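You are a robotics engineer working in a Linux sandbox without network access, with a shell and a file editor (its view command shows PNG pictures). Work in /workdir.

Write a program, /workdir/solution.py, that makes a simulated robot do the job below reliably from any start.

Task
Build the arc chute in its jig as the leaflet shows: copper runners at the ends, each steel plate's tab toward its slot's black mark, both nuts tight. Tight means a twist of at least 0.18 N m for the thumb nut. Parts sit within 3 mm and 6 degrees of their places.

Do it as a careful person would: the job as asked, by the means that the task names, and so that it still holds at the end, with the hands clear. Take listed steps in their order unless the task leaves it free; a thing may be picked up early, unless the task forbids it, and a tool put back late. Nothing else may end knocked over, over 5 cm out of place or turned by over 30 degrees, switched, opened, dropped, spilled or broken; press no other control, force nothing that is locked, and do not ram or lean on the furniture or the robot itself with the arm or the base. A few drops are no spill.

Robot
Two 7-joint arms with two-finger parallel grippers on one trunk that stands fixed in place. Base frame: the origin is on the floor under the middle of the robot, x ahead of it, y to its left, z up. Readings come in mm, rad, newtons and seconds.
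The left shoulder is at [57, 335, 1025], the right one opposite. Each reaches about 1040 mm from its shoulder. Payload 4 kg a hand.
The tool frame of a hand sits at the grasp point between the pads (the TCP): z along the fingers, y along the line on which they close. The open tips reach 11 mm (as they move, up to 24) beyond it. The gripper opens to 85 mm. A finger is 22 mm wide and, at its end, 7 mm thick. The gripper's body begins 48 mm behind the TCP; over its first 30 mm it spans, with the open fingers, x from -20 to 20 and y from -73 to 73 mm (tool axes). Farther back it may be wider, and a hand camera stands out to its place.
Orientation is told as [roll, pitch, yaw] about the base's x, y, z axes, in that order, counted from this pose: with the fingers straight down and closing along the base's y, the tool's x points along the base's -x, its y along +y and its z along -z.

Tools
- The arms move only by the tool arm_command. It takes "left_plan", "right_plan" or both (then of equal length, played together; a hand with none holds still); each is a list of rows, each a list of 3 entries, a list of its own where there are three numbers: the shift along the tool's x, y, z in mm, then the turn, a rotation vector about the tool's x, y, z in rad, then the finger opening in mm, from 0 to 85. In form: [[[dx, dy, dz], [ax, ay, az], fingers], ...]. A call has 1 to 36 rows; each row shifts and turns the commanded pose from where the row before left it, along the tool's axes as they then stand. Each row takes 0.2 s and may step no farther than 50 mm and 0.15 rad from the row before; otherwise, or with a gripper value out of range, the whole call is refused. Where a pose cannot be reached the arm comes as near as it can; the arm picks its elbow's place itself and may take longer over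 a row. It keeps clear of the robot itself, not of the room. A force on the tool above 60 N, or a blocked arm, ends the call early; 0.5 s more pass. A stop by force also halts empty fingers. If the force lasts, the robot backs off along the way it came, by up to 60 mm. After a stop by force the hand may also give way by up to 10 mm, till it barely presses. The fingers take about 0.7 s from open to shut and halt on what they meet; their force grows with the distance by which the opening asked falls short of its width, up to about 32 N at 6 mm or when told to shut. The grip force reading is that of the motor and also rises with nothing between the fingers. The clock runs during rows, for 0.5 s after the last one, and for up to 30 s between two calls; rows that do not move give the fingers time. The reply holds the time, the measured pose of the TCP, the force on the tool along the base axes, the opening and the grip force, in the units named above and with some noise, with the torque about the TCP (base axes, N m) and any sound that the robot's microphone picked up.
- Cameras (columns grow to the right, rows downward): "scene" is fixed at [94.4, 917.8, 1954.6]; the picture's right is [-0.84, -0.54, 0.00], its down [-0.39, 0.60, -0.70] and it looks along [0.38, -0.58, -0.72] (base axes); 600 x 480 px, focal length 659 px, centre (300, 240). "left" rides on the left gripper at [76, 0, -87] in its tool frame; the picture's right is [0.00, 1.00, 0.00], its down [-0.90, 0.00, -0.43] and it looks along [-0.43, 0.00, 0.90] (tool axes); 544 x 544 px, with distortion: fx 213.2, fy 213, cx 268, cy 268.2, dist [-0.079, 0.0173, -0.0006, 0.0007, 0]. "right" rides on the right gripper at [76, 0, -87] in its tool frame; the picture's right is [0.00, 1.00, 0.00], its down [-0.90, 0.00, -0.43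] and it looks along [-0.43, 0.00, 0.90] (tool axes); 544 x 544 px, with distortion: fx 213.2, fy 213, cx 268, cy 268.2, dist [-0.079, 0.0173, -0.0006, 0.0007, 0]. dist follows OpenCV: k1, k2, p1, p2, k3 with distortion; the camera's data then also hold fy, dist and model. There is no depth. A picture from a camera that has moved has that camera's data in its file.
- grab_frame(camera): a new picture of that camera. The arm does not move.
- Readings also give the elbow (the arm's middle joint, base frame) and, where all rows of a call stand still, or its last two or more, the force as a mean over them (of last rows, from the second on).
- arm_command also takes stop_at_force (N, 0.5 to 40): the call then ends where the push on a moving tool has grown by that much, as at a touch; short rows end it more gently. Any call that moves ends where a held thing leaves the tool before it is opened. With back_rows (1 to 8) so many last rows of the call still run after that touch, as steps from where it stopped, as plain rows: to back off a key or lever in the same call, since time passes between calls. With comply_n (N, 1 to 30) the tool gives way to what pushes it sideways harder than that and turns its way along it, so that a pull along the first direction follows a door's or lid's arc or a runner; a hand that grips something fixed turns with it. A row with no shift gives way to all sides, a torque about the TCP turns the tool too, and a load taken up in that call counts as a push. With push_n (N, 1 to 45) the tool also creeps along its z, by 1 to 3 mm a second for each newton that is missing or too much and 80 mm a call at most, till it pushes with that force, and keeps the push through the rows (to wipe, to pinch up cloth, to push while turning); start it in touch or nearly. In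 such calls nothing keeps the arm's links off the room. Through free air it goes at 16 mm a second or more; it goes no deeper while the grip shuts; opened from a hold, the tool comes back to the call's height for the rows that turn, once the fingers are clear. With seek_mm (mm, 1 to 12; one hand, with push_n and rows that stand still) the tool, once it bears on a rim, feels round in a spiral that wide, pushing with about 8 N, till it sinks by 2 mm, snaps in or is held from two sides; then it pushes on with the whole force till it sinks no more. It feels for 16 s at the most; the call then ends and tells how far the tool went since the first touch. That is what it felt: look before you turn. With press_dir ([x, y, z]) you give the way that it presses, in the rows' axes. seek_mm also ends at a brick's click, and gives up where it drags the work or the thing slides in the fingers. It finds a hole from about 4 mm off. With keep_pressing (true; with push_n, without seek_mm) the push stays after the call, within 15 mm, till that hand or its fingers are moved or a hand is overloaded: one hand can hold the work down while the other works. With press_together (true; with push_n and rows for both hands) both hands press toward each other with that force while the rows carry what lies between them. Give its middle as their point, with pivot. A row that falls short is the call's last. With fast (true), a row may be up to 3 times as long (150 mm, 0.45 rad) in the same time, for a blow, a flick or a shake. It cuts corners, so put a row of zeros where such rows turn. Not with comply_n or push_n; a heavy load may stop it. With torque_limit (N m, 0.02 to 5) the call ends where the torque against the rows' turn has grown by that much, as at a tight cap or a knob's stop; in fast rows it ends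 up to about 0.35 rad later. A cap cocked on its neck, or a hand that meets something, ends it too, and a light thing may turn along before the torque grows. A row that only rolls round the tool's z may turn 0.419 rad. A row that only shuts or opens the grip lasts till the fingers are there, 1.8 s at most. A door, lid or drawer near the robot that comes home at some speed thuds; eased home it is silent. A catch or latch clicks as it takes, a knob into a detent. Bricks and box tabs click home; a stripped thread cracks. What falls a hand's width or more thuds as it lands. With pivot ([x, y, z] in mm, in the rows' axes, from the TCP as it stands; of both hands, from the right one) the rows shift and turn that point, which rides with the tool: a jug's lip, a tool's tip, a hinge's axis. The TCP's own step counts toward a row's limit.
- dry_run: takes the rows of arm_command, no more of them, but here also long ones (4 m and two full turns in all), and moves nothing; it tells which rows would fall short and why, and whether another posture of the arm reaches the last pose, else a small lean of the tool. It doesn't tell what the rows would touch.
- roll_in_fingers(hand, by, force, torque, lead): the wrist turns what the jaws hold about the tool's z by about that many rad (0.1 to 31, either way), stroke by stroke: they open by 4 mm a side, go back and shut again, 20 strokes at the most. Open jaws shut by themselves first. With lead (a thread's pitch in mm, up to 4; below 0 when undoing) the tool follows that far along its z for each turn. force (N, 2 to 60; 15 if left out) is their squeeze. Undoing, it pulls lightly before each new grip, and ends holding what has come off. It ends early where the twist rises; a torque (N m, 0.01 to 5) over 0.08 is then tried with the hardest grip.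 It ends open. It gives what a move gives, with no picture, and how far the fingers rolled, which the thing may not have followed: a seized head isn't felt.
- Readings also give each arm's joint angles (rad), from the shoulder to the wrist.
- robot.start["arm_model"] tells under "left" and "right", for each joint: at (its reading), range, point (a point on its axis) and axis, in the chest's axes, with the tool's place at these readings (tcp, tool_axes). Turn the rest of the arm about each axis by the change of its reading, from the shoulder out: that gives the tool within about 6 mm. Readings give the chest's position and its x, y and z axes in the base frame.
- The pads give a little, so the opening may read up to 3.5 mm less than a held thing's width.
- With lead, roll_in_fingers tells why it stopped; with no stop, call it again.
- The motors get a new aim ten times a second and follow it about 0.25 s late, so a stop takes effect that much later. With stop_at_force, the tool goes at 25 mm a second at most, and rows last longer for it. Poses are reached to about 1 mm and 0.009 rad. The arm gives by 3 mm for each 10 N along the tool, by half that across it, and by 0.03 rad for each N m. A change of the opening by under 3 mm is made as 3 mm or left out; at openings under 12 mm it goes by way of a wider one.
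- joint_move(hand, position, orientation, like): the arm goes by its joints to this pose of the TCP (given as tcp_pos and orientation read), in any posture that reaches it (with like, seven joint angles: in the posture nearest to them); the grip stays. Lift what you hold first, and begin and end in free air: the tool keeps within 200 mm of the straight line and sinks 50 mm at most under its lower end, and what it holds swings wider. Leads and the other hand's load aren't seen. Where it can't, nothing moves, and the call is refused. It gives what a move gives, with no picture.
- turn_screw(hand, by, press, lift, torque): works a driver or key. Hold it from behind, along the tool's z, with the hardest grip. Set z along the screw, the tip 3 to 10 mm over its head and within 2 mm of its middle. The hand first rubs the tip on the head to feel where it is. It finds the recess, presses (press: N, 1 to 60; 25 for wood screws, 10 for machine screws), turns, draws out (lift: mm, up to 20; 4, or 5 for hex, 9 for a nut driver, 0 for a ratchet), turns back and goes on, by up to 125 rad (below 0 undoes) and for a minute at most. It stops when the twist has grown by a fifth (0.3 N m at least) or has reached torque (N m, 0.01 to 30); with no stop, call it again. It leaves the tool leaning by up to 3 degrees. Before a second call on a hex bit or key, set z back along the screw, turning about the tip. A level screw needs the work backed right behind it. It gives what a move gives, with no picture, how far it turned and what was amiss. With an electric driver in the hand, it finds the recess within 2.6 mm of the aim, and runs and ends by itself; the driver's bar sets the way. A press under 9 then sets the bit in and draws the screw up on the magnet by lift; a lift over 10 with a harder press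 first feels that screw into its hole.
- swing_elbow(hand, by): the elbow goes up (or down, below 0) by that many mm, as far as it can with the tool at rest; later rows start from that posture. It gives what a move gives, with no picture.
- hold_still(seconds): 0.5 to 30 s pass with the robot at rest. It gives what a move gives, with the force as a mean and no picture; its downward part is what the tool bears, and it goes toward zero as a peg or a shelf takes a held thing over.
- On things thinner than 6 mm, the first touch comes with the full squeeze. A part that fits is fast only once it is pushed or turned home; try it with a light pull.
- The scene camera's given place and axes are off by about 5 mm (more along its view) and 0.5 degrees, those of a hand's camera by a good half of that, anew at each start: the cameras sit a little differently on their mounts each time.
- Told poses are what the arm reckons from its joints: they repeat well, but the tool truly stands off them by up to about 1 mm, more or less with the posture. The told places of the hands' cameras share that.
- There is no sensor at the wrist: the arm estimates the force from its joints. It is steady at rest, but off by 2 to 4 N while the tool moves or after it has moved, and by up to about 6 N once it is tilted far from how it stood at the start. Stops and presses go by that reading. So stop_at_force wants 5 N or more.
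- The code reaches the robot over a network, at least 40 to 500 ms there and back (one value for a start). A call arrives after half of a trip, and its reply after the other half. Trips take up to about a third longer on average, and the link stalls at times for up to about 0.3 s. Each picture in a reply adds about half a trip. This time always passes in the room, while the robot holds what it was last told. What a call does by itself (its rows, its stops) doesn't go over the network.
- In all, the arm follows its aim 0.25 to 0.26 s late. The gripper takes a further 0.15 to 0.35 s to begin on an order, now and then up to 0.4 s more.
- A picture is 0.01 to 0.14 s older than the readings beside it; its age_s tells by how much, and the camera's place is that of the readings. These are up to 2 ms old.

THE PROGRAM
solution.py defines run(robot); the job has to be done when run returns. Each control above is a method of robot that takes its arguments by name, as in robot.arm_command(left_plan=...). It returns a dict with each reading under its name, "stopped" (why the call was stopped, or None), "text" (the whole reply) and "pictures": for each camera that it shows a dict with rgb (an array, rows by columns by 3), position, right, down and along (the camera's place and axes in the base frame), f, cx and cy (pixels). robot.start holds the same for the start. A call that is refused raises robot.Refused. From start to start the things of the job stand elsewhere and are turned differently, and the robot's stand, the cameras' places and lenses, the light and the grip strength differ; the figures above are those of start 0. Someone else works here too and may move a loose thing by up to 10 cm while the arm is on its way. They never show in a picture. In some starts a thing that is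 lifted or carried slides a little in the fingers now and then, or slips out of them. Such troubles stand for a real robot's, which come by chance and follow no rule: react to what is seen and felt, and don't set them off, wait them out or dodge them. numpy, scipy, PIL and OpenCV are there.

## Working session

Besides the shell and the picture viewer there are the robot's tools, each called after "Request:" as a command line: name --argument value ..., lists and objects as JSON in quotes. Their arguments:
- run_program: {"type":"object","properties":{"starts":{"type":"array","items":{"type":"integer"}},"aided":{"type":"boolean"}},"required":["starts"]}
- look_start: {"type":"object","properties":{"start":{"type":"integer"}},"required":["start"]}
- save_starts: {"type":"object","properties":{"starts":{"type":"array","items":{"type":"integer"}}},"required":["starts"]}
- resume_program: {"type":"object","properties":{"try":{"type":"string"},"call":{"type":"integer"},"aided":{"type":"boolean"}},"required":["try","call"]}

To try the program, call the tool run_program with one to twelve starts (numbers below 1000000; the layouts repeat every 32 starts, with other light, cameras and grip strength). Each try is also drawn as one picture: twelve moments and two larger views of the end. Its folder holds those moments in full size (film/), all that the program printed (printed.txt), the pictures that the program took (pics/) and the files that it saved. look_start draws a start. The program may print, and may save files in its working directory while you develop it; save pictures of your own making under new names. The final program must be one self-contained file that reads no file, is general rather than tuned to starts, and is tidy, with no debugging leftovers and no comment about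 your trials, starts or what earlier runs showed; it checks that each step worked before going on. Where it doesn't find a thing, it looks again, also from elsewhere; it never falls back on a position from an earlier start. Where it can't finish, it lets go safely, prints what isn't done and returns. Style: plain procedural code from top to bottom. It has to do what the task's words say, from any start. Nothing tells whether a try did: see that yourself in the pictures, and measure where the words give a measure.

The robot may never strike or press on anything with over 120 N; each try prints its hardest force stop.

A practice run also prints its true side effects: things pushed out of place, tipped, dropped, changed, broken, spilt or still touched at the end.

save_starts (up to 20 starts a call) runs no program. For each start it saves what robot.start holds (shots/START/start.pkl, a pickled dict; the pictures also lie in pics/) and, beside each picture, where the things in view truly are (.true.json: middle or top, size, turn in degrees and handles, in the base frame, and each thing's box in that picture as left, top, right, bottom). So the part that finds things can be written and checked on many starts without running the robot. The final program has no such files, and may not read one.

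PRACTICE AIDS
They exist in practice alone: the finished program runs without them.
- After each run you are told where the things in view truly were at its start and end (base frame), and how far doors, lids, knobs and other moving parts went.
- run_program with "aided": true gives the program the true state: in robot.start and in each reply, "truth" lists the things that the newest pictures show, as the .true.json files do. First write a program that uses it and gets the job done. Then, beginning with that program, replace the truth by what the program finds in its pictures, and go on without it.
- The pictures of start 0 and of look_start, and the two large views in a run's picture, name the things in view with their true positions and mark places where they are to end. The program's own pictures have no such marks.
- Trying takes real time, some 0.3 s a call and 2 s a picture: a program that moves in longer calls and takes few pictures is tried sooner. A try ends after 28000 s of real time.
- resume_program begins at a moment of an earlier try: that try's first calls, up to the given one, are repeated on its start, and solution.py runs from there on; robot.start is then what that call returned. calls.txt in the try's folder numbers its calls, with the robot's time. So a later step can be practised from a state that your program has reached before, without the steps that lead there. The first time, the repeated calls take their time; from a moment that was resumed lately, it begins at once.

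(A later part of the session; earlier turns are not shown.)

```bash
cd /workdir; ls; wc -l src/*; cat build.sh mk.sh; cat src/a_base.py src/b_see.py
```

```text
build.sh
cam.py
cases.py
data.py
dev.py
g.py
kin.py
lib0.py
lib1.py
loc.py
mk.sh
ortho.py
pics
pk.py
rep.py
runs
sheet.py
shots
solution.py
src
src_v1
start0
t1.py
tests
truth.pkl
v
   96 src/a_base.py
  142 src/b_see.py
  169 src/c_find.py
  142 src/d_move.py
  110 src/e_plates.py
  105 src/f_lost.py
  176 src/g_recover.py
  196 src/h_stack.py
   45 src/y_run.py
   48 src/z_dev.py
 1229 total
#!/bin/bash
cd /workdir
if [ "$1" = final ]; then cat src/[a-y]_*.py | grep -v '#dev' > solution.py; else cat src/[a-z]_*.py > solution.py; fi
python3 -c "import solution"; wc -l solution.py
#!/bin/bash
# dev build with a test body that replaces run()
cd /workdir; cat src/[a-y]_*.py tests/$1.py src/z_dev.py > solution.py; python3 -c "import solution"
"""Builds the arc chute in its jig: runners, plates, hood, filter, grille and thumb nuts.

Lengths are in mm and angles in degrees unless a name says otherwise. A pose is a 4 x 4 matrix.
"""
import itertools

import cv2
import numpy as np
from numpy.linalg import inv, norm
from scipy.ndimage import distance_transform_edt, map_coordinates
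from scipy.optimize import least_squares
from scipy.spatial.transform import Rotation

SIDE = {"left": 1, "right": -1}
OTHER = {"left": "right", "right": "left"}

BENCH = 740.0
# Heights over the bench.
HOUSING_TOP, SLOT_FLOOR, STUD_TIP, RACK_FLOOR = 53.0, 12.0, 127.0, 5.0
# Places along the housing and along a rack, from their middles.
STUD = 83.0
SLOTS = np.arange(-65.0, 66, 10)
RACK_SLOTS = np.arange(-66.0, 67, 22)
# Extents in a thing's own frame, whose origin is the middle of its underside.
SIZE = {"hood": (192, 56, 39), "filter": (192, 52, 8), "grille": (192, 56, 12), "nut": (27, 27, 16),
        "jig": (84, 260, 53), "rack": (59, 184, 83), "leaflet": (193, 420, 265)}
CARRY = BENCH + STUD_TIP + 14  # nothing that travels comes lower than this
REACH = 718.0                  # from the shoulder to the wrist

reading = {}  # the robot's latest readings
aim = {}      # hand: its commanded pose
opening = {}  # hand: its commanded opening
mount = {}    # hand: its camera's pose in the tool frame
gains = {}    # hand: its camera's white balance
housing = {}  # hand: the housing's pose as that arm reckons it
things = {}   # kind: the poses of the things of that kind that lie on the bench
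plates = []   # the plates that stand in a rack or in the housing, each as (pose, 1), a runner as (pose, 0)
surveyed = [] # the latest views over the whole bench
last_moved = [None]


class Unfinished(Exception):
    """A step of the job could not be done."""


class Lost(Exception):
    """The fingers are empty though they should hold a part."""


# ---------------------------------------------------------------- poses

def pose(x=0.0, y=0.0, z=0.0, yaw=0.0, pitch=0.0, roll=0.0):
    result = np.eye(4)
    result[:3, :3] = Rotation.from_euler("ZYX", [yaw, pitch, roll], degrees=True).as_matrix()
    result[:3, 3] = x, y, z
    return result


def placed(frame, points):
    return np.asarray(points, float) @ frame[:3, :3].T + frame[:3, 3]


def heading(frame):
    return np.degrees(np.arctan2(frame[1, 0], frame[0, 0]))


def wrapped(angle, period=360):
    return (angle + period / 2) % period - period / 2


def leaning(x, y, z, azimuth, lean):
    """A tool pose with the camera toward azimuth and the fingers leaning that way."""
    return pose(x, y, z, azimuth, -lean, 180)


def raised(frame, height):
    return pose(z=height) @ frame


def between(start, end, share):
    turn = Rotation.from_matrix(start[:3, :3].T @ end[:3, :3]).as_rotvec()
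    result = start + share * (end - start)
    result[:3, :3] = start[:3, :3] @ Rotation.from_rotvec(share * turn).as_matrix()
    return result


def tool(hand):
    roll, pitch, yaw = np.degrees(reading[hand + "_orientation"])
    return pose(*reading[hand + "_tcp_pos"], yaw, pitch, roll) @ pose(pitch=180)


def tip_reach(width):
    """How far the finger tips stand beyond the TCP at this opening."""
    return 24 - 13 * (57.15 - np.sqrt(57.15 ** 2 - (width / 2 - 4.9) ** 2)) / 14.1


# ---------------------------------------------------------------- pictures

def as_view(hand, picture):
    """A white-balanced picture together with the pose and the opening of its hand."""
    rgb = picture["rgb"].astype(np.float32)
    if hand not in mount:
        told = np.eye(4)
        told[:3] = np.column_stack([picture[key] for key in ("right", "down", "along", "position")])
        mount[hand] = inv(tool(hand)) @ told
        red, green, blue = np.moveaxis(rgb, 2, 0)
        bench = (red < 0.78 * green) & (abs(blue - green) < 0.2 * green) & (green > 50)
        gains[hand] = np.float32([95, 150, 150]) / np.median(rgb[bench], axis=0)
    return dict(picture, rgb=rgb * gains[hand], hand=hand, tool=tool(hand), width=reading[hand + "_width"])


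def look(robot, hand):
    return as_view(hand, robot.grab_frame(camera=hand)["pictures"][hand])


def eye(view):
    return view["tool"] @ mount[view["hand"]]


def pixels(view, points):
    """Where points that are given in the camera's frame lie in the picture."""
    depth = np.maximum(points[..., 2], 1.0)
    x, y = np.clip(points[..., 0] / depth, -3, 3), np.clip(points[..., 1] / depth, -3, 3)
    k1, k2, p1, p2, k3 = view["dist"]
    r = x * x + y * y
    bulge = 1 + r * (k1 + r * (k2 + r * k3))
    return np.stack([view["cx"] + view["f"] * (x * bulge + 2 * p1 * x * y + p2 * (r + 2 * x * x)),
                     view["cy"] + view["fy"] * (y * bulge + 2 * p2 * x * y + p1 * (r + 2 * y * y))], axis=-1)


def sampled(image, at):
    flat = at.reshape(-1, 2)[:, ::-1].T
    layers = [map_coordinates(image[..., k], flat, order=1, mode="nearest") for k in range(image.shape[2])]
    return np.stack(layers, axis=-1).reshape(*at.shape[:-1], -1)


def colour_at(view, points):
    return sampled(view["rgb"], pixels(view, placed(inv(eye(view)), points)))


def in_sight(view, points):
    """Which points (camera frame) lie in the picture and are not hidden by the hand's own gripper."""
    at = pixels(view, points)
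    framed = np.all((at > 3) & (at < np.array(view["rgb"].shape[1::-1]) - 4), axis=-1)
    camera = mount[view["hand"]]
    ray = points @ camera[:3, :3].T
    share = (11 - camera[0, 3]) / np.minimum(ray[..., 0], -1e-6)
    aside = abs(camera[1, 3] + share * ray[..., 1])
    ahead = camera[2, 3] + share * ray[..., 2] - tip_reach(view["width"])
    half = view["width"] / 2
    finger = (aside > 0.72 * half - 1) & (ahead < np.where(aside < half + 15, 3, -36))
    return framed & ~((share < 1.001) & (finger | (ahead < -70)))


def kinds(rgb):
    """Sorts colours into those of the things on the bench."""
    green = rgb[..., 1] + 1
    warm, cool = rgb[..., 0] / green, rgb[..., 2] / green
    grey = (warm > 0.82) & (warm < 1.22) & (cool > 0.76) & (cool < 1.2)
    brass = (warm > 0.85) & (warm < 1.55) & (cool < 0.7)
    return {"bench": (warm > 0.4) & (warm < 0.78) & (cool > 0.84) & (cool < 1.16) & (green > 45),
            "hood": (warm > 1.85) & (cool > 0.72), "filter": brass, "nut": brass, "grille": grey & (green < 100),
            "rack": (cool > 1.3) & (warm < 0.85), "leaflet": grey & (green > 135),
            "jig": (warm > 0.9) & (warm < 2.1) & (cool < 0.95)}


# ---------------------------------------------------------------- fitting outlines

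def outline(lines, tint=None, step=3.0):
    """Points along the edges of a model, with their directions.

    With a tint, the side to the left of each line, as the camera sees it, has more of that colour.
    """
    points, directions = [], []
    for line in lines:
        for start, end in zip(np.asarray(line, float), np.asarray(line, float)[1:]):
            count = max(1, round(norm(end - start) / step))
            points += [start + (end - start) * (k + 0.5) / count for k in range(count)]
            directions += [(end - start) / norm(end - start)] * count
    return np.array(points), np.array(directions), tint


def ring(x, y, z, radius, sense=1):
    return [(x + radius * np.cos(a), y + radius * np.sin(a), z) for a in np.linspace(0, 2 * np.pi * sense, 17)]


def rectangle(half_x, half_y, z):
    return [(half_x * i, half_y * j, z) for i, j in ((1, -1), (1, 1), (-1, 1), (-1, -1), (1, -1))]


def edge_steps(view, frame, edges, offsets):
    """How sharply the colour steps across each edge point, at these offsets in pixels."""
    points, directions, tint = edges
    at = pixels(view, placed(frame, points))
    along = pixels(view, placed(frame, points + directions)) - at
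    across = along[:, ::-1] * [1, -1] / norm(along, axis=1, keepdims=True)
    probes = at[:, None] + offsets[:, None] * across[:, None]
    step = sampled(view["rgb"], probes + across[:, None]) - sampled(view["rgb"], probes - across[:, None])
    return at, across, norm(step, axis=2) if tint is None else step @ np.array(tint) / norm(tint)


def fit(sights, start, spread, reaches, masked=True):
    """Adjusts parameters until the model's edges lie on those of the pictures.

    sights(parameters) lists (view, the model's pose in that camera's frame, edges). The parameters
    stay near start, by spread. Returns them with the share of the edges that were found.
    """
    start = values = np.array(start, float)
    share = 0.0
    for reach in reaches:
        offsets = np.arange(-reach, reach + 0.1, 0.25)
        hits, wanted = [], 0
        for view, frame, edges in sights(values):
            at, across, steps = edge_steps(view, frame, edges, offsets)
            best = np.argmax(steps * (1 - 0.4 * (offsets / reach) ** 2), axis=1)
            near = np.clip(best[:, None] + np.arange(-5, 6), 0, len(offsets) - 1)
            crest = np.take_along_axis(steps, near, axis=1)
            peak = crest.max(axis=1)
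            crest = np.maximum(crest - 0.7 * peak[:, None], 0) + 1e-9
            found = at + across * ((crest * offsets[near]).sum(axis=1) / crest.sum(axis=1))[:, None]
            seen = in_sight(view, placed(frame, edges[0])) | (not masked)
            inside = (best > 0) & (best < len(offsets) - 1)
            hits.append((found, across, seen * inside * np.clip((peak - 6) / 25, 0, 1)))
            wanted += seen.sum()

        def misses(trial):
            return np.concatenate([((pixels(view, placed(frame, edges[0])) - found) * across).sum(axis=1)
                                   for (view, frame, edges), (found, across, _) in zip(sights(trial), hits)])

        trust = np.concatenate([hit[2] for hit in hits])
        for tolerance in (reach, reach / 3, 0.5):
            weight = trust / (1 + (misses(values) / tolerance) ** 2)
            values = least_squares(lambda trial: np.r_[misses(trial) * weight, (trial - start) / spread],
                                   values, method="lm", max_nfev=3 * len(values) + 3).x
        share = np.sum((trust > 0.2) & (abs(misses(values)) < 1)) / max(wanted, 1)
    return values, share
```

```bash
cd /workdir; cat src/c_find.py src/d_move.py
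```

```text
# ---------------------------------------------------------------- finding things

LIGHT, DARK, RED, YELLOW, BLUE = (1, 1, 1), (-1, -1, -1), (2, -1, -1), (1, 0.4, -0.8), (-1, -1, 1)
CELL = 2.5
GRID = np.stack(np.meshgrid(np.arange(400, 1200, CELL), np.arange(-800, 800, CELL), indexing="ij"), axis=-1)
HOUSING = outline([rectangle(28, 96, HOUSING_TOP), [(18, -69.5, HOUSING_TOP), (-18, -69.5, HOUSING_TOP)],
                   [(-18, 69.5, HOUSING_TOP), (18, 69.5, HOUSING_TOP)]], LIGHT, step=2.0)


def edges_of(kind):
    length, width, height = SIZE[kind]
    if kind == "nut":
        return [outline([ring(0, 0, height, 13.3)], YELLOW), outline([ring(0, 0, height, 2.8, -1)], YELLOW)]
    rim, holes = {"hood": (RED, LIGHT), "filter": (YELLOW, LIGHT), "grille": (DARK, LIGHT)}[kind]
    return [outline([rectangle(length / 2, width / 2, height)], rim),
            outline([ring(x, 0, height, 3.6, -1) for x in (STUD, -STUD)], holes)]


def pad_edges(width):
    """The light strips on the finger pads' sides, in the tool frame."""
    lines = []
    for side in (1, -1):
        inner, outer, tip = side * (width / 2 + 1.75), side * (width / 2 + 7), tip_reach(width)
        lines += [[(11, inner, tip - 7), (11, inner, tip - 34)][::side],
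                  [(11, outer, tip - 34), (11, outer, tip - 14)][::side],
                  [(11, inner + side, tip - 37.2), (11, outer - side, tip - 37.2)][::side]]
    return outline(lines, LIGHT, step=1.0)


def calibrate(views, jig):
    """Finds how a camera sits on its hand from the finger pads and the housing; returns the housing's pose."""
    hand = views[0]["hand"]
    told = mount[hand]
    pads = [pad_edges(view["width"]) for view in views]

    def sights(values):
        camera, housing = inv(told @ pose(*values[:6])), jig @ pose(*values[6:8], 0, values[8])
        return ([(view, camera @ inv(view["tool"]) @ housing, HOUSING) for view in views]
                + [(view, camera, edges) for view, edges in zip(views, pads)])

    values, share = fit(sights, np.zeros(9), [4, 4, 4, 0.4, 0.4, 0.4, 20, 20, 5], (12, 8, 5, 3, 2), masked=False)
    LOG("calibrate", hand, values, share)  #dev
    if share < 0.6:
        raise Unfinished(f"the {hand} camera could not make out the housing")
    mount[hand] = told @ pose(*values[:6])
    return jig @ pose(*values[6:8], 0, values[8])


def from_above(views, height):
    """Maps of the bench at this height, one for each kind of colour, each cell from the nearest camera."""
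    points = np.dstack([GRID, np.full(GRID.shape[:2], BENCH + height)])
    rgb, nearest = np.zeros(points.shape, np.float32), np.full(GRID.shape[:2], np.inf)
    for view in views:
        local = placed(inv(eye(view)), points)
        better = in_sight(view, local) & (norm(local, axis=2) < nearest)
        rgb[better], nearest[better] = sampled(view["rgb"], pixels(view, local[better])), norm(local[better], axis=1)
    return {kind: cells & (nearest < np.inf) for kind, cells in kinds(rgb).items()} | {"seen": nearest < np.inf}


def patterns(kind, x, y):
    """Where, in a thing's own frame, its colour should show and where the bench should."""
    if kind == "nut":
        return np.hypot(x, y) < 11, abs(np.hypot(x, y) - 25) < 5
    if kind == "leaflet":
        x = x + SIZE[kind][0] / 2
        return (abs(y) < 208) & (x > 0) & (x < 25), (abs(y) < 245) & (x < 12) & (x > -20) & ((x < 0) | (abs(y) > 215))
    beyond = np.maximum(abs(x) - SIZE[kind][0] / 2, abs(y) - SIZE[kind][1] / 2)
    solid = (beyond > -7) | (abs(x) > 72) | (kind != "hood")
    return (beyond < 0) & solid, (beyond > 3) & (beyond < 22)


def find(views, kind, count=1, near=None):
    """Rough poses of the best matches for a kind of thing; near limits the search to round a place."""
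    maps = from_above(views, {"jig": 20, "rack": RACK_FLOOR, "leaflet": 0}.get(kind, 0.8 * SIZE[kind][2]))
    own = maps[kind].astype(np.float32)
    bare = maps["bench"] + np.float32(0.4) * ~maps["seen"] - own * (kind == "nut")
    half = int(np.hypot(*SIZE[kind][:2]) / 2 / CELL) + 16
    x, y = np.mgrid[-half:half + 1, -half:half + 1] * CELL
    best, turn = np.zeros(own.shape), np.zeros(own.shape)
    for yaw in {"nut": [0], "leaflet": range(-45, 46, 3)}.get(kind, range(-90, 90, 3)):
        cos, sin = np.cos(np.radians(yaw)), np.sin(np.radians(yaw))
        inner, outer = patterns(kind, x * cos + y * sin, y * cos - x * sin)
        score = cv2.filter2D(own, -1, inner / inner.sum()) * cv2.filter2D(bare, -1, outer / outer.sum())
        turn[score > best], best = yaw, np.maximum(best, score)
    if near is not None:
        best *= norm(GRID - near[:2, 3], axis=2) < 140
    found = []
    while len(found) < count and best.max() > 0.42:
        cell = np.unravel_index(best.argmax(), best.shape)
        found.append(pose(*GRID[cell], BENCH, turn[cell]))
        LOG("find", kind, found[-1], best.max())  #dev
        best *= norm(GRID - GRID[cell], axis=2) > max(SIZE[kind]) * 0.8
    return found


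def rack_edges(side):
    """A rack's front edge and the foot of its outer end, which the plates leave in view."""
    x, y = SIZE["rack"][0] / 2, SIZE["rack"][1] / 2
    return [outline([[(-x, y, RACK_FLOOR), (-x, -y, RACK_FLOOR)], [(x * side, y * side, 0), (-x * side, y * side, 0)]], BLUE)]


def refine(view, edges, rough, reaches=(14, 8, 4, 2)):
    """The exact pose of a thing that lies level near a rough pose, or None if it isn't there."""
    camera = inv(eye(view))
    values, share = fit(lambda v: [(view, camera @ rough @ pose(v[0], v[1], 0, v[2]), part) for part in edges],
                        np.zeros(3), [20, 20, 5], reaches)
    LOG("refine", values, share)  #dev
    return rough @ pose(values[0], values[1], 0, values[2]) if share > 0.5 else None


def measure_held(view, hand, held, edges):
    """A held part's pose in the tool frame, for it may have slid between the pads; None if it can't be made out."""
    camera = inv(eye(view)) @ housing[view["hand"]] @ inv(housing[hand]) @ tool(hand) @ held
    pad = pose(*placed(inv(held), (0, 0, 13)))

    def slid(values):
        return pad @ pose(values[0], 0, values[1], pitch=values[2]) @ inv(pad)

    def contrast(values):
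        frame = camera @ slid(values)
        steps = [edge_steps(view, frame, part, np.array([-0.7, 0.7]))[2].max(axis=1) for part in edges]
        return sum(np.sqrt(np.clip(step, 0, 40)).mean() for step in steps) - 0.005 * norm(values)

    start = max(itertools.product(np.arange(-9, 10, 1.5), np.arange(-14, 5, 2), np.arange(-20, 21, 2)), key=contrast)
    values, share = fit(lambda trial: [(view, camera @ slid(trial), part) for part in edges], start, [3, 3, 3], (3, 1.5))
    LOG("measure", start, contrast(start), values, share, tool(hand) @ held @ slid(values))  #dev
    return held @ slid(values) if share > 0.45 else None


def plate_outline(tab):
    """The outline of a splitter plate, whose tab is at +x, or of a runner (tab 0) in its own x-z plane."""
    top = [(22, 62), (20, 62), (20, 78), (6, 78), (6, 62)] if tab else [(22, 62), (7, 62), (7, 78), (-7, 78), (-7, 62)]
    foot = [(-12.5, 0), (5, 35), (12.5, 0)] if tab else []
    return [(x, 0, z) for x, z in [(-22, 62), (-22, 0), *foot, (22, 0), *top, (-22, 62)]]


def top_lines(view, slot, tab, offsets):
    """How plainly the bright upper edges of a plate with its tab to this side show, at offsets across its slot."""
    lines = [(-5, 5, 78), (10, 19, 62), (-19, -10, 62)] if tab == 0 else [(8 * tab, 18 * tab, 78), (0, -19 * tab, 62)]
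    strengths = []
    for start, end, height in lines:
        x, y, aside = np.meshgrid(np.linspace(start, end, 6), np.asarray(offsets) * height / 78, [-3, 0, 3])
        light = colour_at(view, placed(slot, np.stack([x, y + aside, np.full(x.shape, height)], -1))).max(axis=-1)
        strengths.append(np.median(light[..., 1] - np.maximum(light[..., 0], light[..., 2]), axis=1))
    return np.min(strengths, axis=0)


def read_rack(view, rack):
    """Lists the plates in a rack, each as its pose and 1, a runner as its pose and 0."""
    found, offsets = [], np.arange(-3.5, 3.6, 0.5)
    for place in RACK_SLOTS:
        slot = rack @ pose(0, place, RACK_FLOOR)
        strength, tab = max((top_lines(view, slot, tab, offsets).max(), tab) for tab in (-1, 0, 1))
        LOG("rack", place, [top_lines(view, slot, tab, offsets).max() for tab in (-1, 0, 1)])  #dev
        if strength > 20:
            found.append((slot @ pose(yaw=180 * (tab < 0)), abs(tab)))
    return found


def read_marks(view, jig):
    """For each slot the side of its black mark (1 away from the robot); 0 for the runners' end slots."""
    x, y = np.meshgrid([-25.5, 25.5], SLOTS[1:-1])
    near, far = colour_at(view, placed(jig, np.dstack([x, y, np.full(x.shape, HOUSING_TOP)]))).sum(axis=2).T
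    LOG("marks", near / far)  #dev
    if np.any(np.minimum(near, far) > 0.75 * np.maximum(near, far)):
        raise Unfinished("the slots' marks could not be read")
    return [0, *np.sign(near - far).astype(int), 0]


# ---------------------------------------------------------------- moving

def move(robot, hand, *targets, width=None, step=35.0, rest=0, **guard):
    """Sets the fingers, then takes the hand through these poses. Tells whether it got there without a stop."""
    still, last_moved[0] = [[0, 0, 0], [0, 0, 0]], hand
    rows, last = [still] * (width is not None), aim[hand]
    opening[hand] = opening[hand] if width is None else width
    for target in targets:
        start = last
        turn = Rotation.from_matrix(start[:3, :3].T @ target[:3, :3]).magnitude()
        count = int(max(norm(target[:3, 3] - start[:3, 3]) / step, turn / 0.14)) + 1
        for k in range(1, count + 1):
            change = inv(last) @ between(start, target, k / count)
            rows.append([change[:3, 3].tolist(), Rotation.from_matrix(change[:3, :3]).as_rotvec().tolist()])
            last = last @ change
    rows = [[*row, float(opening[hand])] for row in rows + [still] * rest]
    for first in range(0, len(rows), 36):
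        reading.update(robot.arm_command(**{hand + "_plan": rows[first:first + 36]}, **guard))
        if reading["stopped"]:
            break
    # The rows are relative, so the tally of the commanded pose is drawn toward the measured one.
    aim[hand] = between(last, tool(hand), 1.0 if reading["stopped"] else 0.6)
    return not reading["stopped"]


def grip(robot, hand, width):
    move(robot, hand, width=width)


def check_hold(hand):
    if opening[hand] == 0 and (reading[hand + "_width"] < 0.9 or "left the tool" in (reading["stopped"] or "")):
        raise Lost


def reach_for(robot, hand, *targets, **options):
    """A move through free air, which has to arrive, with the part still in the fingers if there is one."""
    for _ in range(2):
        arrived = move(robot, hand, *targets, **options)
        check_hold(hand)
        if not arrived:
            raise Unfinished(f"the {hand} arm was stopped on its way: {reading['stopped']}")
        if norm(tool(hand)[:3, 3] - targets[-1][:3, 3]) < 1.5:
            return
        targets = targets[-1:]
    if norm(tool(hand)[:3, 3] - targets[-1][:3, 3]) > 8:
        raise Unfinished(f"the {hand} arm fell short of its aim")


def stretch(hand, target):
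    """The way from the shoulder to the wrist for this pose of the tool."""
    return placed(target, (0, 0, -310)) - reading["chest position"] - np.array([57, 335 * SIDE[hand], 0])


def attitude(hand, target):
    """Azimuth and lean of a tool pose, the azimuth counted the way round that this wrist can turn."""
    middle = -45 * SIDE[hand]
    return np.array([middle + wrapped(heading(target) - middle), np.degrees(np.arcsin(target[2, 0]))])


def reachable(hand, target):
    arm = stretch(hand, target)
    twist = attitude(hand, target)[0] - np.degrees(np.arctan2(arm[1], arm[0]))
    return 300 < norm(arm) < REACH and abs(twist) < 155


def drawn_in(hand, target):
    """This pose, shifted level toward the shoulder as far as the reach demands."""
    arm = stretch(hand, target)
    spare = min(np.sqrt(REACH ** 2 - arm[2] ** 2) / norm(arm[:2]) - 1, 0)
    return pose(*spare * arm[:2]) @ target


def travel(robot, hand, target, height=CARRY + 25, lane=740.0, **options):
    """Goes up to this height, across no farther out than the lane, and down to the target."""
    start, end = (raised(frame, max(height - frame[2, 3], 0)) for frame in (aim[hand], target))
    ends = [np.r_[min(frame[0, 3], lane), frame[1:3, 3], attitude(hand, frame)] for frame in (start, end)]
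    count = int(max(abs(ends[1] - ends[0]) / [140, 140, 140, 30, 30])) + 1
    way = [drawn_in(hand, leaning(*values)) for values in np.linspace(*ends, count + 1)]
    far = norm(target[:2, 3] - start[:2, 3]) > 30 or count > 1
    reach_for(robot, hand, start, *(way if far else []), end, target, **options)


def park(robot, hand):
    """Takes the empty hand to its place for looking over its half of the bench."""
    travel(robot, hand, leaning(510, 270 * SIDE[hand], BENCH + 340, 0, 25), width=85)


def survey(robot, *wanted):
    """Looks over the bench with both hands and notes where these kinds of things lie."""
    for hand in SIDE:
        park(robot, hand)
    surveyed[:] = [look(robot, hand) for hand in SIDE]
    for kind in wanted:
        things[kind] = find(surveyed, kind, 2 if kind in ("rack", "nut") else 1)


# ---------------------------------------------------------------- keeping clear

def hand_points(width):
    """Points on the outside of a hand, in the tool frame."""
    tip, half, across = tip_reach(width), width / 2, np.linspace(-11, 11, 5)
    blocks = [(across, (half, half + 7), (tip,)), (across, (half, half + 7, half + 13.5), (tip - 6, tip - 20, tip - 37)),
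              ((-20, 0, 20), (half + 31,), (-30, -55, -78)), ((-58, -28), (0, 35), (-85, -123)),
              ((63, 100), (0, 25), (-85, -118, -165)), ((-42, 0, 42), (0, 42), (-170, -240))]
    points = np.array([point for block in blocks for point in itertools.product(*block)])
    return np.vstack([points, points * [1, -1, 1]])


def boxes_of(kind, frame):
    """Boxes that hold a thing, each as the pose of its underside's middle and its extents."""
    length, width, height = SIZE[kind]
    if kind == "leaflet":
        return [(frame, (length, width, 10)),
                (frame @ pose(-length / 2 - 6, pitch=27) @ pose(20), (40, width + 12, height + 50))]
    if kind == "rack":
        return [(frame, (length, width, RACK_FLOOR + 1)), (frame, (52, 146, 24))]
    if kind == "jig":
        return [(frame, (56, 192, HOUSING_TOP)), *((frame @ pose(0, y), (6, 6, STUD_TIP)) for y in (STUD, -STUD)),
                *((frame @ pose(0, y), (76, 32, 25)) for y in (92, -92)), (frame, (length, width, SLOT_FLOOR))]
    return [(frame, SIZE[kind])]


def obstacles(ignoring=None):
    boxes = [box for kind in things for frame in things[kind] if frame is not ignoring for box in boxes_of(kind, frame)]
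    for plate, tab in plates:
        boxes += [(plate, (44, 2, 62)), (plate @ pose(13 * tab), (14, 2, 78))]
    return [(inv(frame @ pose(z=size[2] / 2)), np.array(size) / 2) for frame, size in boxes]


def clearance(points, boxes):
    """The least distance from these points to the obstacles; negative inside one."""
    beyond = np.array([np.abs(placed(frame, points)) - half for frame, half in boxes])
    return (norm(np.maximum(beyond, 0), axis=2) + np.minimum(beyond.max(axis=2), 0)).min()


def bare_bench(points):
    """How much bare bench the survey shows round each of these places."""
    room = distance_transform_edt(from_above(surveyed, 0)["bench"]) * CELL
    cells = ((points[..., :2] - GRID[0, 0]) / CELL).reshape(-1, 2).T
    return map_coordinates(room, cells, order=0).reshape(points.shape[:-1])
```

```bash
cd /workdir; cat src/e_plates.py src/f_lost.py src/g_recover.py
```

```text
# ---------------------------------------------------------------- runners and plates

LANE, LOW = -70.0, 62.0  # plates travel this far in front of the housing's middle, their feet this high


def pinch(plate, tab, azimuth, lean):
    """The tool pose that holds a plate by its tab, or a runner by the shoulder that stays clear of the stud."""
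    return leaning(*placed(plate, (11, 0, 69) if tab else (-12, 0, 57)), azimuth, lean) @ pose(z=-13)


def squared(held, axis, middle):
    """A plate's pose in the tool frame once the pads have drawn this axis and this point of it between them."""
    turn = Rotation.align_vectors([[0, np.sign(held[1, axis]), 0]], [held[:3, axis]])[0]
    result = pose(0, 0, 0, *turn.as_euler("ZYX", degrees=True)) @ held
    result[:3, 3] += placed(held, middle) * [1, 0, 1] - placed(result, middle)
    return result


def watch(robot, hand):
    """Sets a hand where its camera looks along the lane."""
    side = SIDE[hand]
    spot = housing[hand] @ leaning(LANE, 170 * side, 130, -90 * side, 57)
    if norm(aim[hand] - spot) > 5:
        travel(robot, hand, spot, width=85)


def carry_plate(robot, hand, held, target):
    """Takes the held plate low along the lane in front of the jig and the racks to a pose."""
    travel(robot, hand, target @ inv(held), BENCH + LOW + inv(held)[2, 3], housing[hand][0, 3] + LANE - 10)


def take_plate(robot, hand, plate, tab):
    """Draws a standing plate from its slot and returns its pose in the tool frame."""
    hold = pinch(plate, tab, wrapped(heading(plate), 180), 30)
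    travel(robot, hand, raised(hold, 34), width=14)
    # Only the tips fit between the plates until the fingers are nearly shut.
    move(robot, hand, raised(hold, 19), step=5, stop_at_force=8)
    if not move(robot, hand, hold, width=6, step=5, stop_at_force=12) and tool(hand)[2, 3] > hold[2, 3] + 5:
        raise Lost
    grip(robot, hand, 0)
    held = squared(inv(tool(hand)) @ plate, 1, (0, 0, 65))
    reach_for(robot, hand, raised(aim[hand], 30), step=10)
    return held


def turning_spot(hand):
    """A bare place where a plate can stand while the hand swings over it."""
    side, boxes = SIDE[hand], obstacles()
    wish = placed(housing[hand], (-110, 190 * side, 0))
    places = np.array([(x, y, BENCH) for x in range(520, 680, 10) for y in range(-600, 601, 10)])
    places = places[bare_bench(places) > 34]
    for place in sorted(places, key=lambda place: norm(place - wish)):
        holds = [pinch(pose(*place, yaw), 1, -90 * side, lean) for yaw in (90, -90) for lean in (30, -30)]
        if (side * place[1] > side * wish[1] - 150 and all(reachable(hand, raised(hold, LOW)) for hold in holds)
                and clearance(np.vstack([placed(hold, hand_points(6)) for hold in holds]), boxes) > 12):
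            return place
    raise Unfinished("there is no free place on the bench for turning a plate")


def turn_plate(robot, hand, held):
    """Stands the held plate on the bench and grips it from the other side, so that it can be turned round."""
    azimuth = -90 * SIDE[hand]
    plate = pose(*turning_spot(hand), azimuth + 180 * (held[0, 0] < 0))
    carry_plate(robot, hand, held, raised(plate, 18))
    move(robot, hand, raised(plate, -3) @ inv(held), step=2, stop_at_force=6)
    LOG("stand", (tool(hand) @ held)[:3, 3] - plate[:3, 3])  #dev
    check_hold(hand)
    grip(robot, hand, 6)
    reach_for(robot, hand, *(pinch(plate, 1, azimuth, lean) for lean in np.linspace(30, -30, 10)))
    grip(robot, hand, 0)
    return squared(inv(tool(hand)) @ plate, 1, (0, 0, 65))


def seat_of(hand, place, mark):
    return housing[hand] @ pose(0, place, SLOT_FLOOR, 180 * (mark < 0))


def insert_plate(robot, hand, held, place, mark):
    """Lowers the held plate into a slot and lets it slide home."""
    seat, lines = seat_of(hand, place, mark), plate_outline(mark)
    edges = outline([lines[:-5], lines[-2:]] if mark else [lines[:6]], step=2.0)
    for miss in (0, 0.8, -0.8, 0, 1.6, -1.6):
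        carry_plate(robot, hand, held, housing[hand] @ pose(LANE, 0, LOW, 180 * (mark < 0)))
        measured = measure_held(look(robot, OTHER[hand]), hand, held, [edges])
        held = held if measured is None else measured
        over = pose(0, miss, LOW - SLOT_FLOOR) @ seat
        reach_for(robot, hand, pose(LANE) @ over @ inv(held), over @ inv(held), step=25)
        move(robot, hand, raised(over, SLOT_FLOOR + 17 - LOW) @ inv(held), step=3, stop_at_force=8)
        check_hold(hand)
        if (tool(hand) @ held)[2, 3] < seat[2, 3] + 27:
            return
    raise Unfinished("a plate would not enter its slot")


def seated(robot, hand, place, mark):
    """Presses with a finger tip where the plate's tab belongs, and tells whether it is there at the right height."""
    azimuth, lean = attitude(hand, aim[hand])
    spot = placed(seat_of(hand, place, mark), (13, 0, 78) if mark else (-3, -1.5 * np.sign(place), 78))
    touch = leaning(*spot, *((0, 30) if lean > 0 else (180, -30))) @ pose(11 * np.sign(lean), 0, -tip_reach(0))
    travel(robot, hand, raised(touch, 25), CARRY - 10)
    for force in (8, 20):
        felt = not move(robot, hand, raised(touch, -4), width=0, step=3, stop_at_force=force)
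        height = tool(hand)[2, 3] - touch[2, 3]
        LOG("seated", place, mark, felt, height)  #dev
        if height < 2.5:
            break
    reach_for(robot, hand, raised(touch, 45), width=14)
    return felt and abs(height) < 2.5


# ---------------------------------------------------------------- finding a fallen plate

PLATE_MIDDLE = np.array([0, 0, 39.0])
# How a fallen plate may rest: the mean and the spread of its roll and of its turn in its own plane.
RESTS = ((90, 4, 0, 180), (90, 30, 0, 180), (0, 5, 90, 8), (0, 3, 0, 3), (0, 25, 0, 180))


def shine(view, tab, bright):
    """A picture with two more layers: where lit steel shows (copper for a runner), and where no bright box does."""
    rgb = view["rgb"]
    if tab:
        metal = (1.8 * rgb.min(axis=2) - 0.8 * rgb.max(axis=2) - 65) / 60
    else:
        metal = (rgb[..., 0] - 1.5 * abs(rgb[..., 1:] - rgb[..., :1] * [0.6, 0.36]).sum(axis=2) - 40) / 90
    free = np.ones(metal.shape, np.uint8)
    for frame, size in bright:
        spots = np.array(list(itertools.product(np.linspace(-0.5, 0.5, 7), repeat=3))) + [0, 0, 0.5]
        spots = placed(inv(eye(view)) @ frame, spots * size)
        spots = spots[spots[:, 2] > 0.4 * norm(spots, axis=1)]
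        if len(spots) > 2:
            cv2.fillConvexPoly(free, cv2.convexHull(np.rint(pixels(view, spots)).astype(np.int32)), 0)
    return dict(view, rgb=np.dstack([rgb, np.clip(metal, 0, 1), cv2.erode(free, np.ones((5, 5)))]))


def metal_at(views, points):
    """The share of the views in which these points look like lit metal."""
    shown, counted = 0, 0.5
    for view in views:
        local = placed(inv(eye(view)), points)
        metal, free = np.moveaxis(sampled(view["rgb"][..., 3:], pixels(view, local)), -1, 0)
        free = free * in_sight(view, local)
        shown, counted = shown + metal * free, counted + free
    return shown / counted


def likeness(turns, middles, tab, metal, views):
    """How well plates at these poses match: a face that looks up is bright, or else the upper rims are."""
    rim, directions, _ = outline([plate_outline(tab)], step=7.0)
    axes = turns.as_matrix().transpose(0, 2, 1)
    points, outward = (rim - PLATE_MIDDLE) @ axes + middles[:, None], np.cross(directions, (0, -1, 0)) @ axes
    lying = abs(axes[:, None, 1, 2:]) > 0.55
    inner = metal(points - 3 * outward * lying)
    outer = sum(metal(points + np.where(lying, 3.5 * outward, side * axes[:, None, 1])) for side in (4, -4)) / 2
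    notch = (abs(rim[:, 0]) < 12.5) & (rim[:, 2] < 36)
    weight = np.where(lying[..., 0], 1, np.clip((outward[..., 2] - 0.55) / 0.3, 0, 1) * ~notch)
    score = (weight * (inner - outer)).sum(axis=1) / (weight.sum(axis=1) + 1.5)
    for view in views:
        step = colour_at(view, points + 1.2 * outward) - colour_at(view, points - 1.2 * outward)
        score += np.tanh(norm(step[..., :3], axis=2) / 40).mean(axis=1) / len(views)
    lowest = points[..., 2].min(axis=1) - BENCH
    return score - 0.002 * lowest + 0.05 * np.minimum(lowest, 0)


def climb(turns, middles, judge, steps, dice):
    """Improves these poses by random trials; each step gives the trials' size and how many poses go on."""
    for step, keep in steps:
        origin, trial = np.divmod(np.arange(len(middles) * 40), 40)
        scale = (step * dice.random(len(origin)) * (trial > 0))[:, None]
        turns = Rotation.from_rotvec(dice.normal(size=(len(origin), 3)) * scale / 25) * turns[origin]
        middles = middles[origin] + dice.normal(size=(len(origin), 3)) * scale
        scores = judge(turns, middles).reshape(-1, 40)
        best = (np.arange(len(scores)) * 40 + scores.argmax(axis=1))[np.argsort(-scores.max(axis=1))[:keep]]
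        turns, middles = turns[best], middles[best]
    return turns, middles, scores.max()


def locate_plate(views, tab, near):
    """The pose of a loose plate round a place, and how well it matches."""
    bright = [(plate @ pose(z=61), (46, 7, 2)) for plate, _ in plates]
    bright += [(plate @ pose(13 * kind, 0, 62), (16, 7, 17)) for plate, kind in plates]
    bright += boxes_of("jig", things["jig"][0])[:3] + [box for frame in things["leaflet"] for box in boxes_of("leaflet", frame)]
    views, dice = [shine(view, tab, bright) for view in views], np.random.default_rng(0)
    corner = np.array([max(near[0] - 190, 500), near[1] - 180, BENCH])
    cells = corner + 2 * np.moveaxis(np.indices((200, 180, 55)), 0, -1)
    volume = np.stack([metal_at(views, layer) for layer in cells])
    seeds = cells[volume >= min(0.6, volume.max())]
    volume = np.pad(volume, 1)

    def coarse(points):
        index = np.clip(np.rint((points - corner) / 2).astype(int) + 1, 0, np.array(volume.shape) - 1)
        return volume[index[..., 0], index[..., 1], index[..., 2]]

    def rough(turns, middles):
        return likeness(turns, middles, tab, coarse, [])

    def exact(turns, middles):
        return likeness(turns, middles, tab, lambda points: metal_at(views, points), views)

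    rim, found, count = outline([plate_outline(tab)], step=8.0)[0] - PLATE_MIDDLE, [], 40000
    for roll, roll_spread, spin, spin_spread in RESTS:
        angles = dice.normal([0, roll, spin], [360, roll_spread, spin_spread], (count, 3))
        turns = Rotation.from_euler("ZXY", angles * dice.choice([1, -1], (count, 1)), degrees=True)
        spots = rim @ turns.as_matrix().transpose(0, 2, 1)
        upper = np.argmax(dice.random(spots.shape[:2]) + spots[..., 2] / 30 * (roll == 0), axis=1)
        middles = dice.choice(seeds, count) - spots[np.arange(count), upper]
        middles[::2, 2] = BENCH + 2 - spots[::2, :, 2].min(axis=1)
        best = np.argsort(-rough(turns, middles))[:150]
        turns, middles, _ = climb(turns[best], middles[best], rough, [(6, 150), (5, 100), (4, 60), (3, 40), (2, 20)], dice)
        turns, middles, score = climb(turns, middles, exact, [(2, 20), (2, 12), (2, 8), (2, 5)] + [(1.2, 3)] * 8, dice)
        found.append((score, pose(*middles[0], *turns[0].as_euler("ZYX", degrees=True)) @ pose(*-PLATE_MIDDLE)))
    LOG("located", [score for score, _ in found])  #dev
    score, plate = max(found, key=lambda entry: entry[0])
    return raised(plate, -abs(plate[2, 1])) @ pose(yaw=180 * (tab == 0 and plate[0, 0] < 0)), score


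# ---------------------------------------------------------------- picking up a fallen plate

def search_plate(robot, tab, near):
    """Looks for a fallen plate from several sides, first round this place and then farther off."""
    for x, y in [near[:2], (690, near[1] - 220), (690, near[1] + 220), (690, near[1] - 440), (690, near[1] + 440)]:
        hand = "left" if y > 0 else "right"
        x, y = np.clip(x, 600, 760), np.clip(y, -520, 520)
        park(robot, OTHER[hand])
        views = []
        for ahead, aside, lean in ((-20, 140, 25), (30, 60, 30), (30, -30, 30), (-20, -140, 25), (-120, -70, 40), (-130, 40, 40)):
            spot = leaning(x + ahead, y + aside * SIDE[hand], CARRY + 25, 0, lean)
            travel(robot, hand, drawn_in(hand, spot), lane=800, width=85, rest=1)
            views.append(look(robot, hand))
        plate, score = locate_plate(views, tab, (x, y))
        LOG("found", plate @ pose(*PLATE_MIDDLE), score)  #dev
        if score > 0.92:
            return plate
    raise Unfinished("a plate that had slipped from the fingers was not found")


def plate_grips(plate, tab):
    """Ways to pinch a loose plate: cost, tool pose at the tips, the plate's axis and point between them, its span."""
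    edges = [(0, (0, 0, z), 44) for z in (28, 18, 10, 40, 52)] + [(2, (-18, 0, 31), 62), (2, (15 * tab, 0, 39), 78)]
    faces = [(1, (x * side, 0, z), 2) for x, z in ((13, 53), (0, 52), (14, 36), (17, 10)) for side in (1, -1)]
    for (axis, middle, span), sense, swing in itertools.product(edges + faces, (1, -1), range(-60, 61, 8)):
        closing = sense * plate[:3, axis]
        if abs(closing[2]) > 0.75:
            continue
        down = closing * closing[2] - [0, 0, 1]
        along = Rotation.from_rotvec(closing * swing, degrees=True).apply(down / norm(down))
        frame = np.eye(4)
        frame[:3] = np.column_stack([np.cross(closing, along), closing, along, placed(plate, middle)])
        cost = 40 + 0.2 * abs(swing) + 0.2 * norm(middle - PLATE_MIDDLE)
        if axis == 1:
            if placed(inv(frame) @ plate, plate_outline(tab))[:, 2].min() > -32:
                yield cost, frame @ pose(z=10), axis, middle, span
            continue
        slant = np.arccos(min(abs(along @ plate[:3, 1]), 1))
        direct = axis == 0 and middle[2] < 30 and slant < 0.45 and frame[:3, 0] @ plate[:3, 2] > 0
        for overlap, extra in ((7, 0), (3.5, 4), (1, 8)):
            if slant < (0.9 if overlap > 1 else 0.5):
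                depth = (overlap - 11 * np.sin(slant)) / np.cos(slant)
                yield cost - 35 * direct + extra + 20 * slant, frame @ pose(z=depth), axis, middle, span


def plan_pickup(plate, tab):
    """The best of these ways that a hand can reach with room for its fingers; None if there is none."""
    best, least, boxes = None, np.inf, obstacles()
    for cost, tips, axis, middle, span in sorted(plate_grips(plate, tab), key=lambda way: way[0]):
        for hand, margin in itertools.product(SIDE, (7, 3.5)):
            width = min(span + 2 * margin, 85)
            hold = tips @ pose(z=-tip_reach(width))
            total = cost + (7 - margin) + norm(stretch(hand, hold)) / 100
            way = [hold @ pose(z=-back) for back in (2.5, 15, 30, 45)]
            way += [raised(way[-1], up) for up in (50, 100)]
            if total > least or not all(reachable(hand, frame) for frame in (hold, raised(hold, LOW), way[-1])):
                continue
            outside = hand_points(width)
            points = np.vstack([placed(frame, outside) for frame in way])
            floor = placed(way[0], outside)[:, 2] - BENCH + np.where(outside[:, 2] > 0, 4, -4)
            room = min(clearance(points, boxes), floor.min())
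            total += 6 * max(5 - room, 0)
            if room > 0.5 and total < least:
                least, best = total, (hand, hold, width, axis, middle, span)
    LOG("pickup", least, best)  #dev
    return best


def hand_over(robot, hand, held, tab):
    """Passes a plate that is held by its edges to the other hand, which takes it by its faces."""
    other, side = OTHER[hand], SIDE[hand]
    meeting = [pose(610, housing[hand][1, 3], BENCH + LOW, 0, 0, 45 * side) @ pose(yaw=yaw) for yaw in (0, 180)]
    plate = min(meeting, key=lambda frame: (frame @ inv(held))[2, 2])
    travel(robot, hand, plate @ inv(held), CARRY - 30, 620)
    plate = plate @ pose(yaw=180 * (tab == 0 and plate[0, 0] < 0))
    hold = plate @ pinch(pose(), tab, 180 * (plate[0, 0] < 0), 30)
    travel(robot, other, hold @ pose(z=-60), width=30)
    check_hold(hand)
    if not move(robot, other, hold, step=5, stop_at_force=8):
        raise Lost
    grip(robot, other, 0)
    check_hold(other)
    grip(robot, hand, 62)
    reach_for(robot, hand, aim[hand] @ pose(z=-70))
    watch(robot, hand)
    held = squared(inv(tool(other)) @ plate, 1, (0, 0, 65))
    reach_for(robot, other, pose(*plate[:2, 3], BENCH + LOW, 180 * (plate[0, 0] < 0)) @ inv(held))
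    return other, held


def lay_flat(robot, hand, held, tab, by_faces):
    """Lays the held plate on the barest place near the hand."""
    places = np.array([(x, y * SIDE[hand], BENCH) for x in range(550, 670, 10) for y in range(-80, 560, 10)])
    place = places[np.argmax(np.minimum(bare_bench(places), 75) - 0.04 * norm(places - aim[hand][:3, 3], axis=1))]
    azimuth = np.clip(attitude(hand, aim[hand])[0] * SIDE[hand], -135, 90) * SIDE[hand]
    hold = leaning(0, 0, 0, azimuth, 0) @ pose(roll=20 * by_faces)
    corners = placed(hold @ held, plate_outline(tab))
    lowest = min(corners[:, 2].min(), placed(hold, hand_points(reading[hand + "_width"]))[:, 2].min())
    hold = pose(*place - [*corners[:, :2].mean(axis=0), lowest]) @ hold
    travel(robot, hand, raised(hold, 15), hold[2, 3] + LOW + 25, 650)
    move(robot, hand, raised(hold, 1), step=3, stop_at_force=6)
    grip(robot, hand, min(reading[hand + "_width"] + 25, 85))
    reach_for(robot, hand, raised(aim[hand], 70), step=15)


def recover_plate(robot, tab, near):
    """Finds a fallen plate and takes it up again. Returns the hand and the plate's pose in it."""
    survey(robot, *LOOSE)
    plate = search_plate(robot, tab, near)
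    hand = "left" if plate[1, 3] > 0 else "right"
    if plate[2, 2] > 0.98 and abs(plate[0, 0]) > 0.95 and clearance(placed(plate, [PLATE_MIDDLE]), obstacles()) > 12:
        watch(robot, OTHER[hand])
        return hand, take_plate(robot, hand, plate, tab)
    plan = plan_pickup(plate, tab)
    if plan is None:
        raise Unfinished("a fallen plate lies where the fingers cannot get at it")
    hand, hold, width, axis, middle, span = plan
    park(robot, OTHER[hand])
    travel(robot, hand, hold @ pose(z=-45), width=width)
    reach_for(robot, hand, hold @ pose(z=-14), step=15)
    move(robot, hand, hold @ pose(z=3), step=1.5, stop_at_force=6)
    LOG("touched", inv(hold) @ tool(hand))  #dev
    grip(robot, hand, 0)
    check_hold(hand)
    held = squared(inv(tool(hand)) @ plate, axis, middle)
    reach_for(robot, hand, raised(aim[hand], 30), raised(aim[hand], LOW), step=10)
    if axis == 0 and middle[2] < 30 and held[0, 2] > 0.9 and abs(reading[hand + "_width"] - span) < 2.5:
        return hand_over(robot, hand, held, tab)
    lay_flat(robot, hand, held, tab, axis == 1)
    raise Lost


def fit_plate(robot, hand, plate, place, mark):
    """Brings a plate from its rack into a slot, and picks it up again if it slips."""
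    tab, near = abs(mark), None
    for _ in range(10):
        try:
            if near is None:
                watch(robot, OTHER[hand])
                held = take_plate(robot, hand, plate, tab)
            else:
                hand, held = recover_plate(robot, tab, near)
            if held[0, 0] * mark < 0:
                held = turn_plate(robot, hand, held)
            insert_plate(robot, hand, held, place, mark)
        except Lost:
            LOG("LOST", tool(last_moved[0]))  #dev
            hand = last_moved[0]
        near = tool(hand)[:3, 3]
        at_slot = norm(near[:2] - seat_of(hand, place, mark)[:2, 3]) < 45
        for free in SIDE:
            if opening[free] == 0:
                grip(robot, free, 6 if reading[free + "_width"] < 4 else 85)
        reach_for(robot, hand, raised(aim[hand], 32), step=15)
        if at_slot and seated(robot, hand, place, mark):
            plates.append((seat_of(hand, place, mark), tab))
            return
    raise Unfinished("a plate kept slipping from the fingers")


def fit_plates(robot, marks):
    """Puts in the runners, then the plates whose marks face the robot, then the others."""
    for mark, hands in ((0, ("right", "left")), (-1, ("left", "right")), (1, ("right", "left"))):
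        places = [place for place, found in zip(SLOTS, marks) if found == mark]
        for hand in hands:
            side, middle = SIDE[hand], housing[hand][1, 3]
            stock = [plate for plate, tab in plates if tab == abs(mark) and side * (plate[1, 3] - middle) > 130]
            for plate in sorted(stock, key=lambda plate: side * plate[1, 3])[:len(places)]:
                place = max(places, key=lambda place: side * place)
                places.remove(place)
                plates[:] = [entry for entry in plates if entry[0] is not plate]
                fit_plate(robot, hand, plate, place, mark)
        if places:
            raise Unfinished("there are too few plates in the racks")
```

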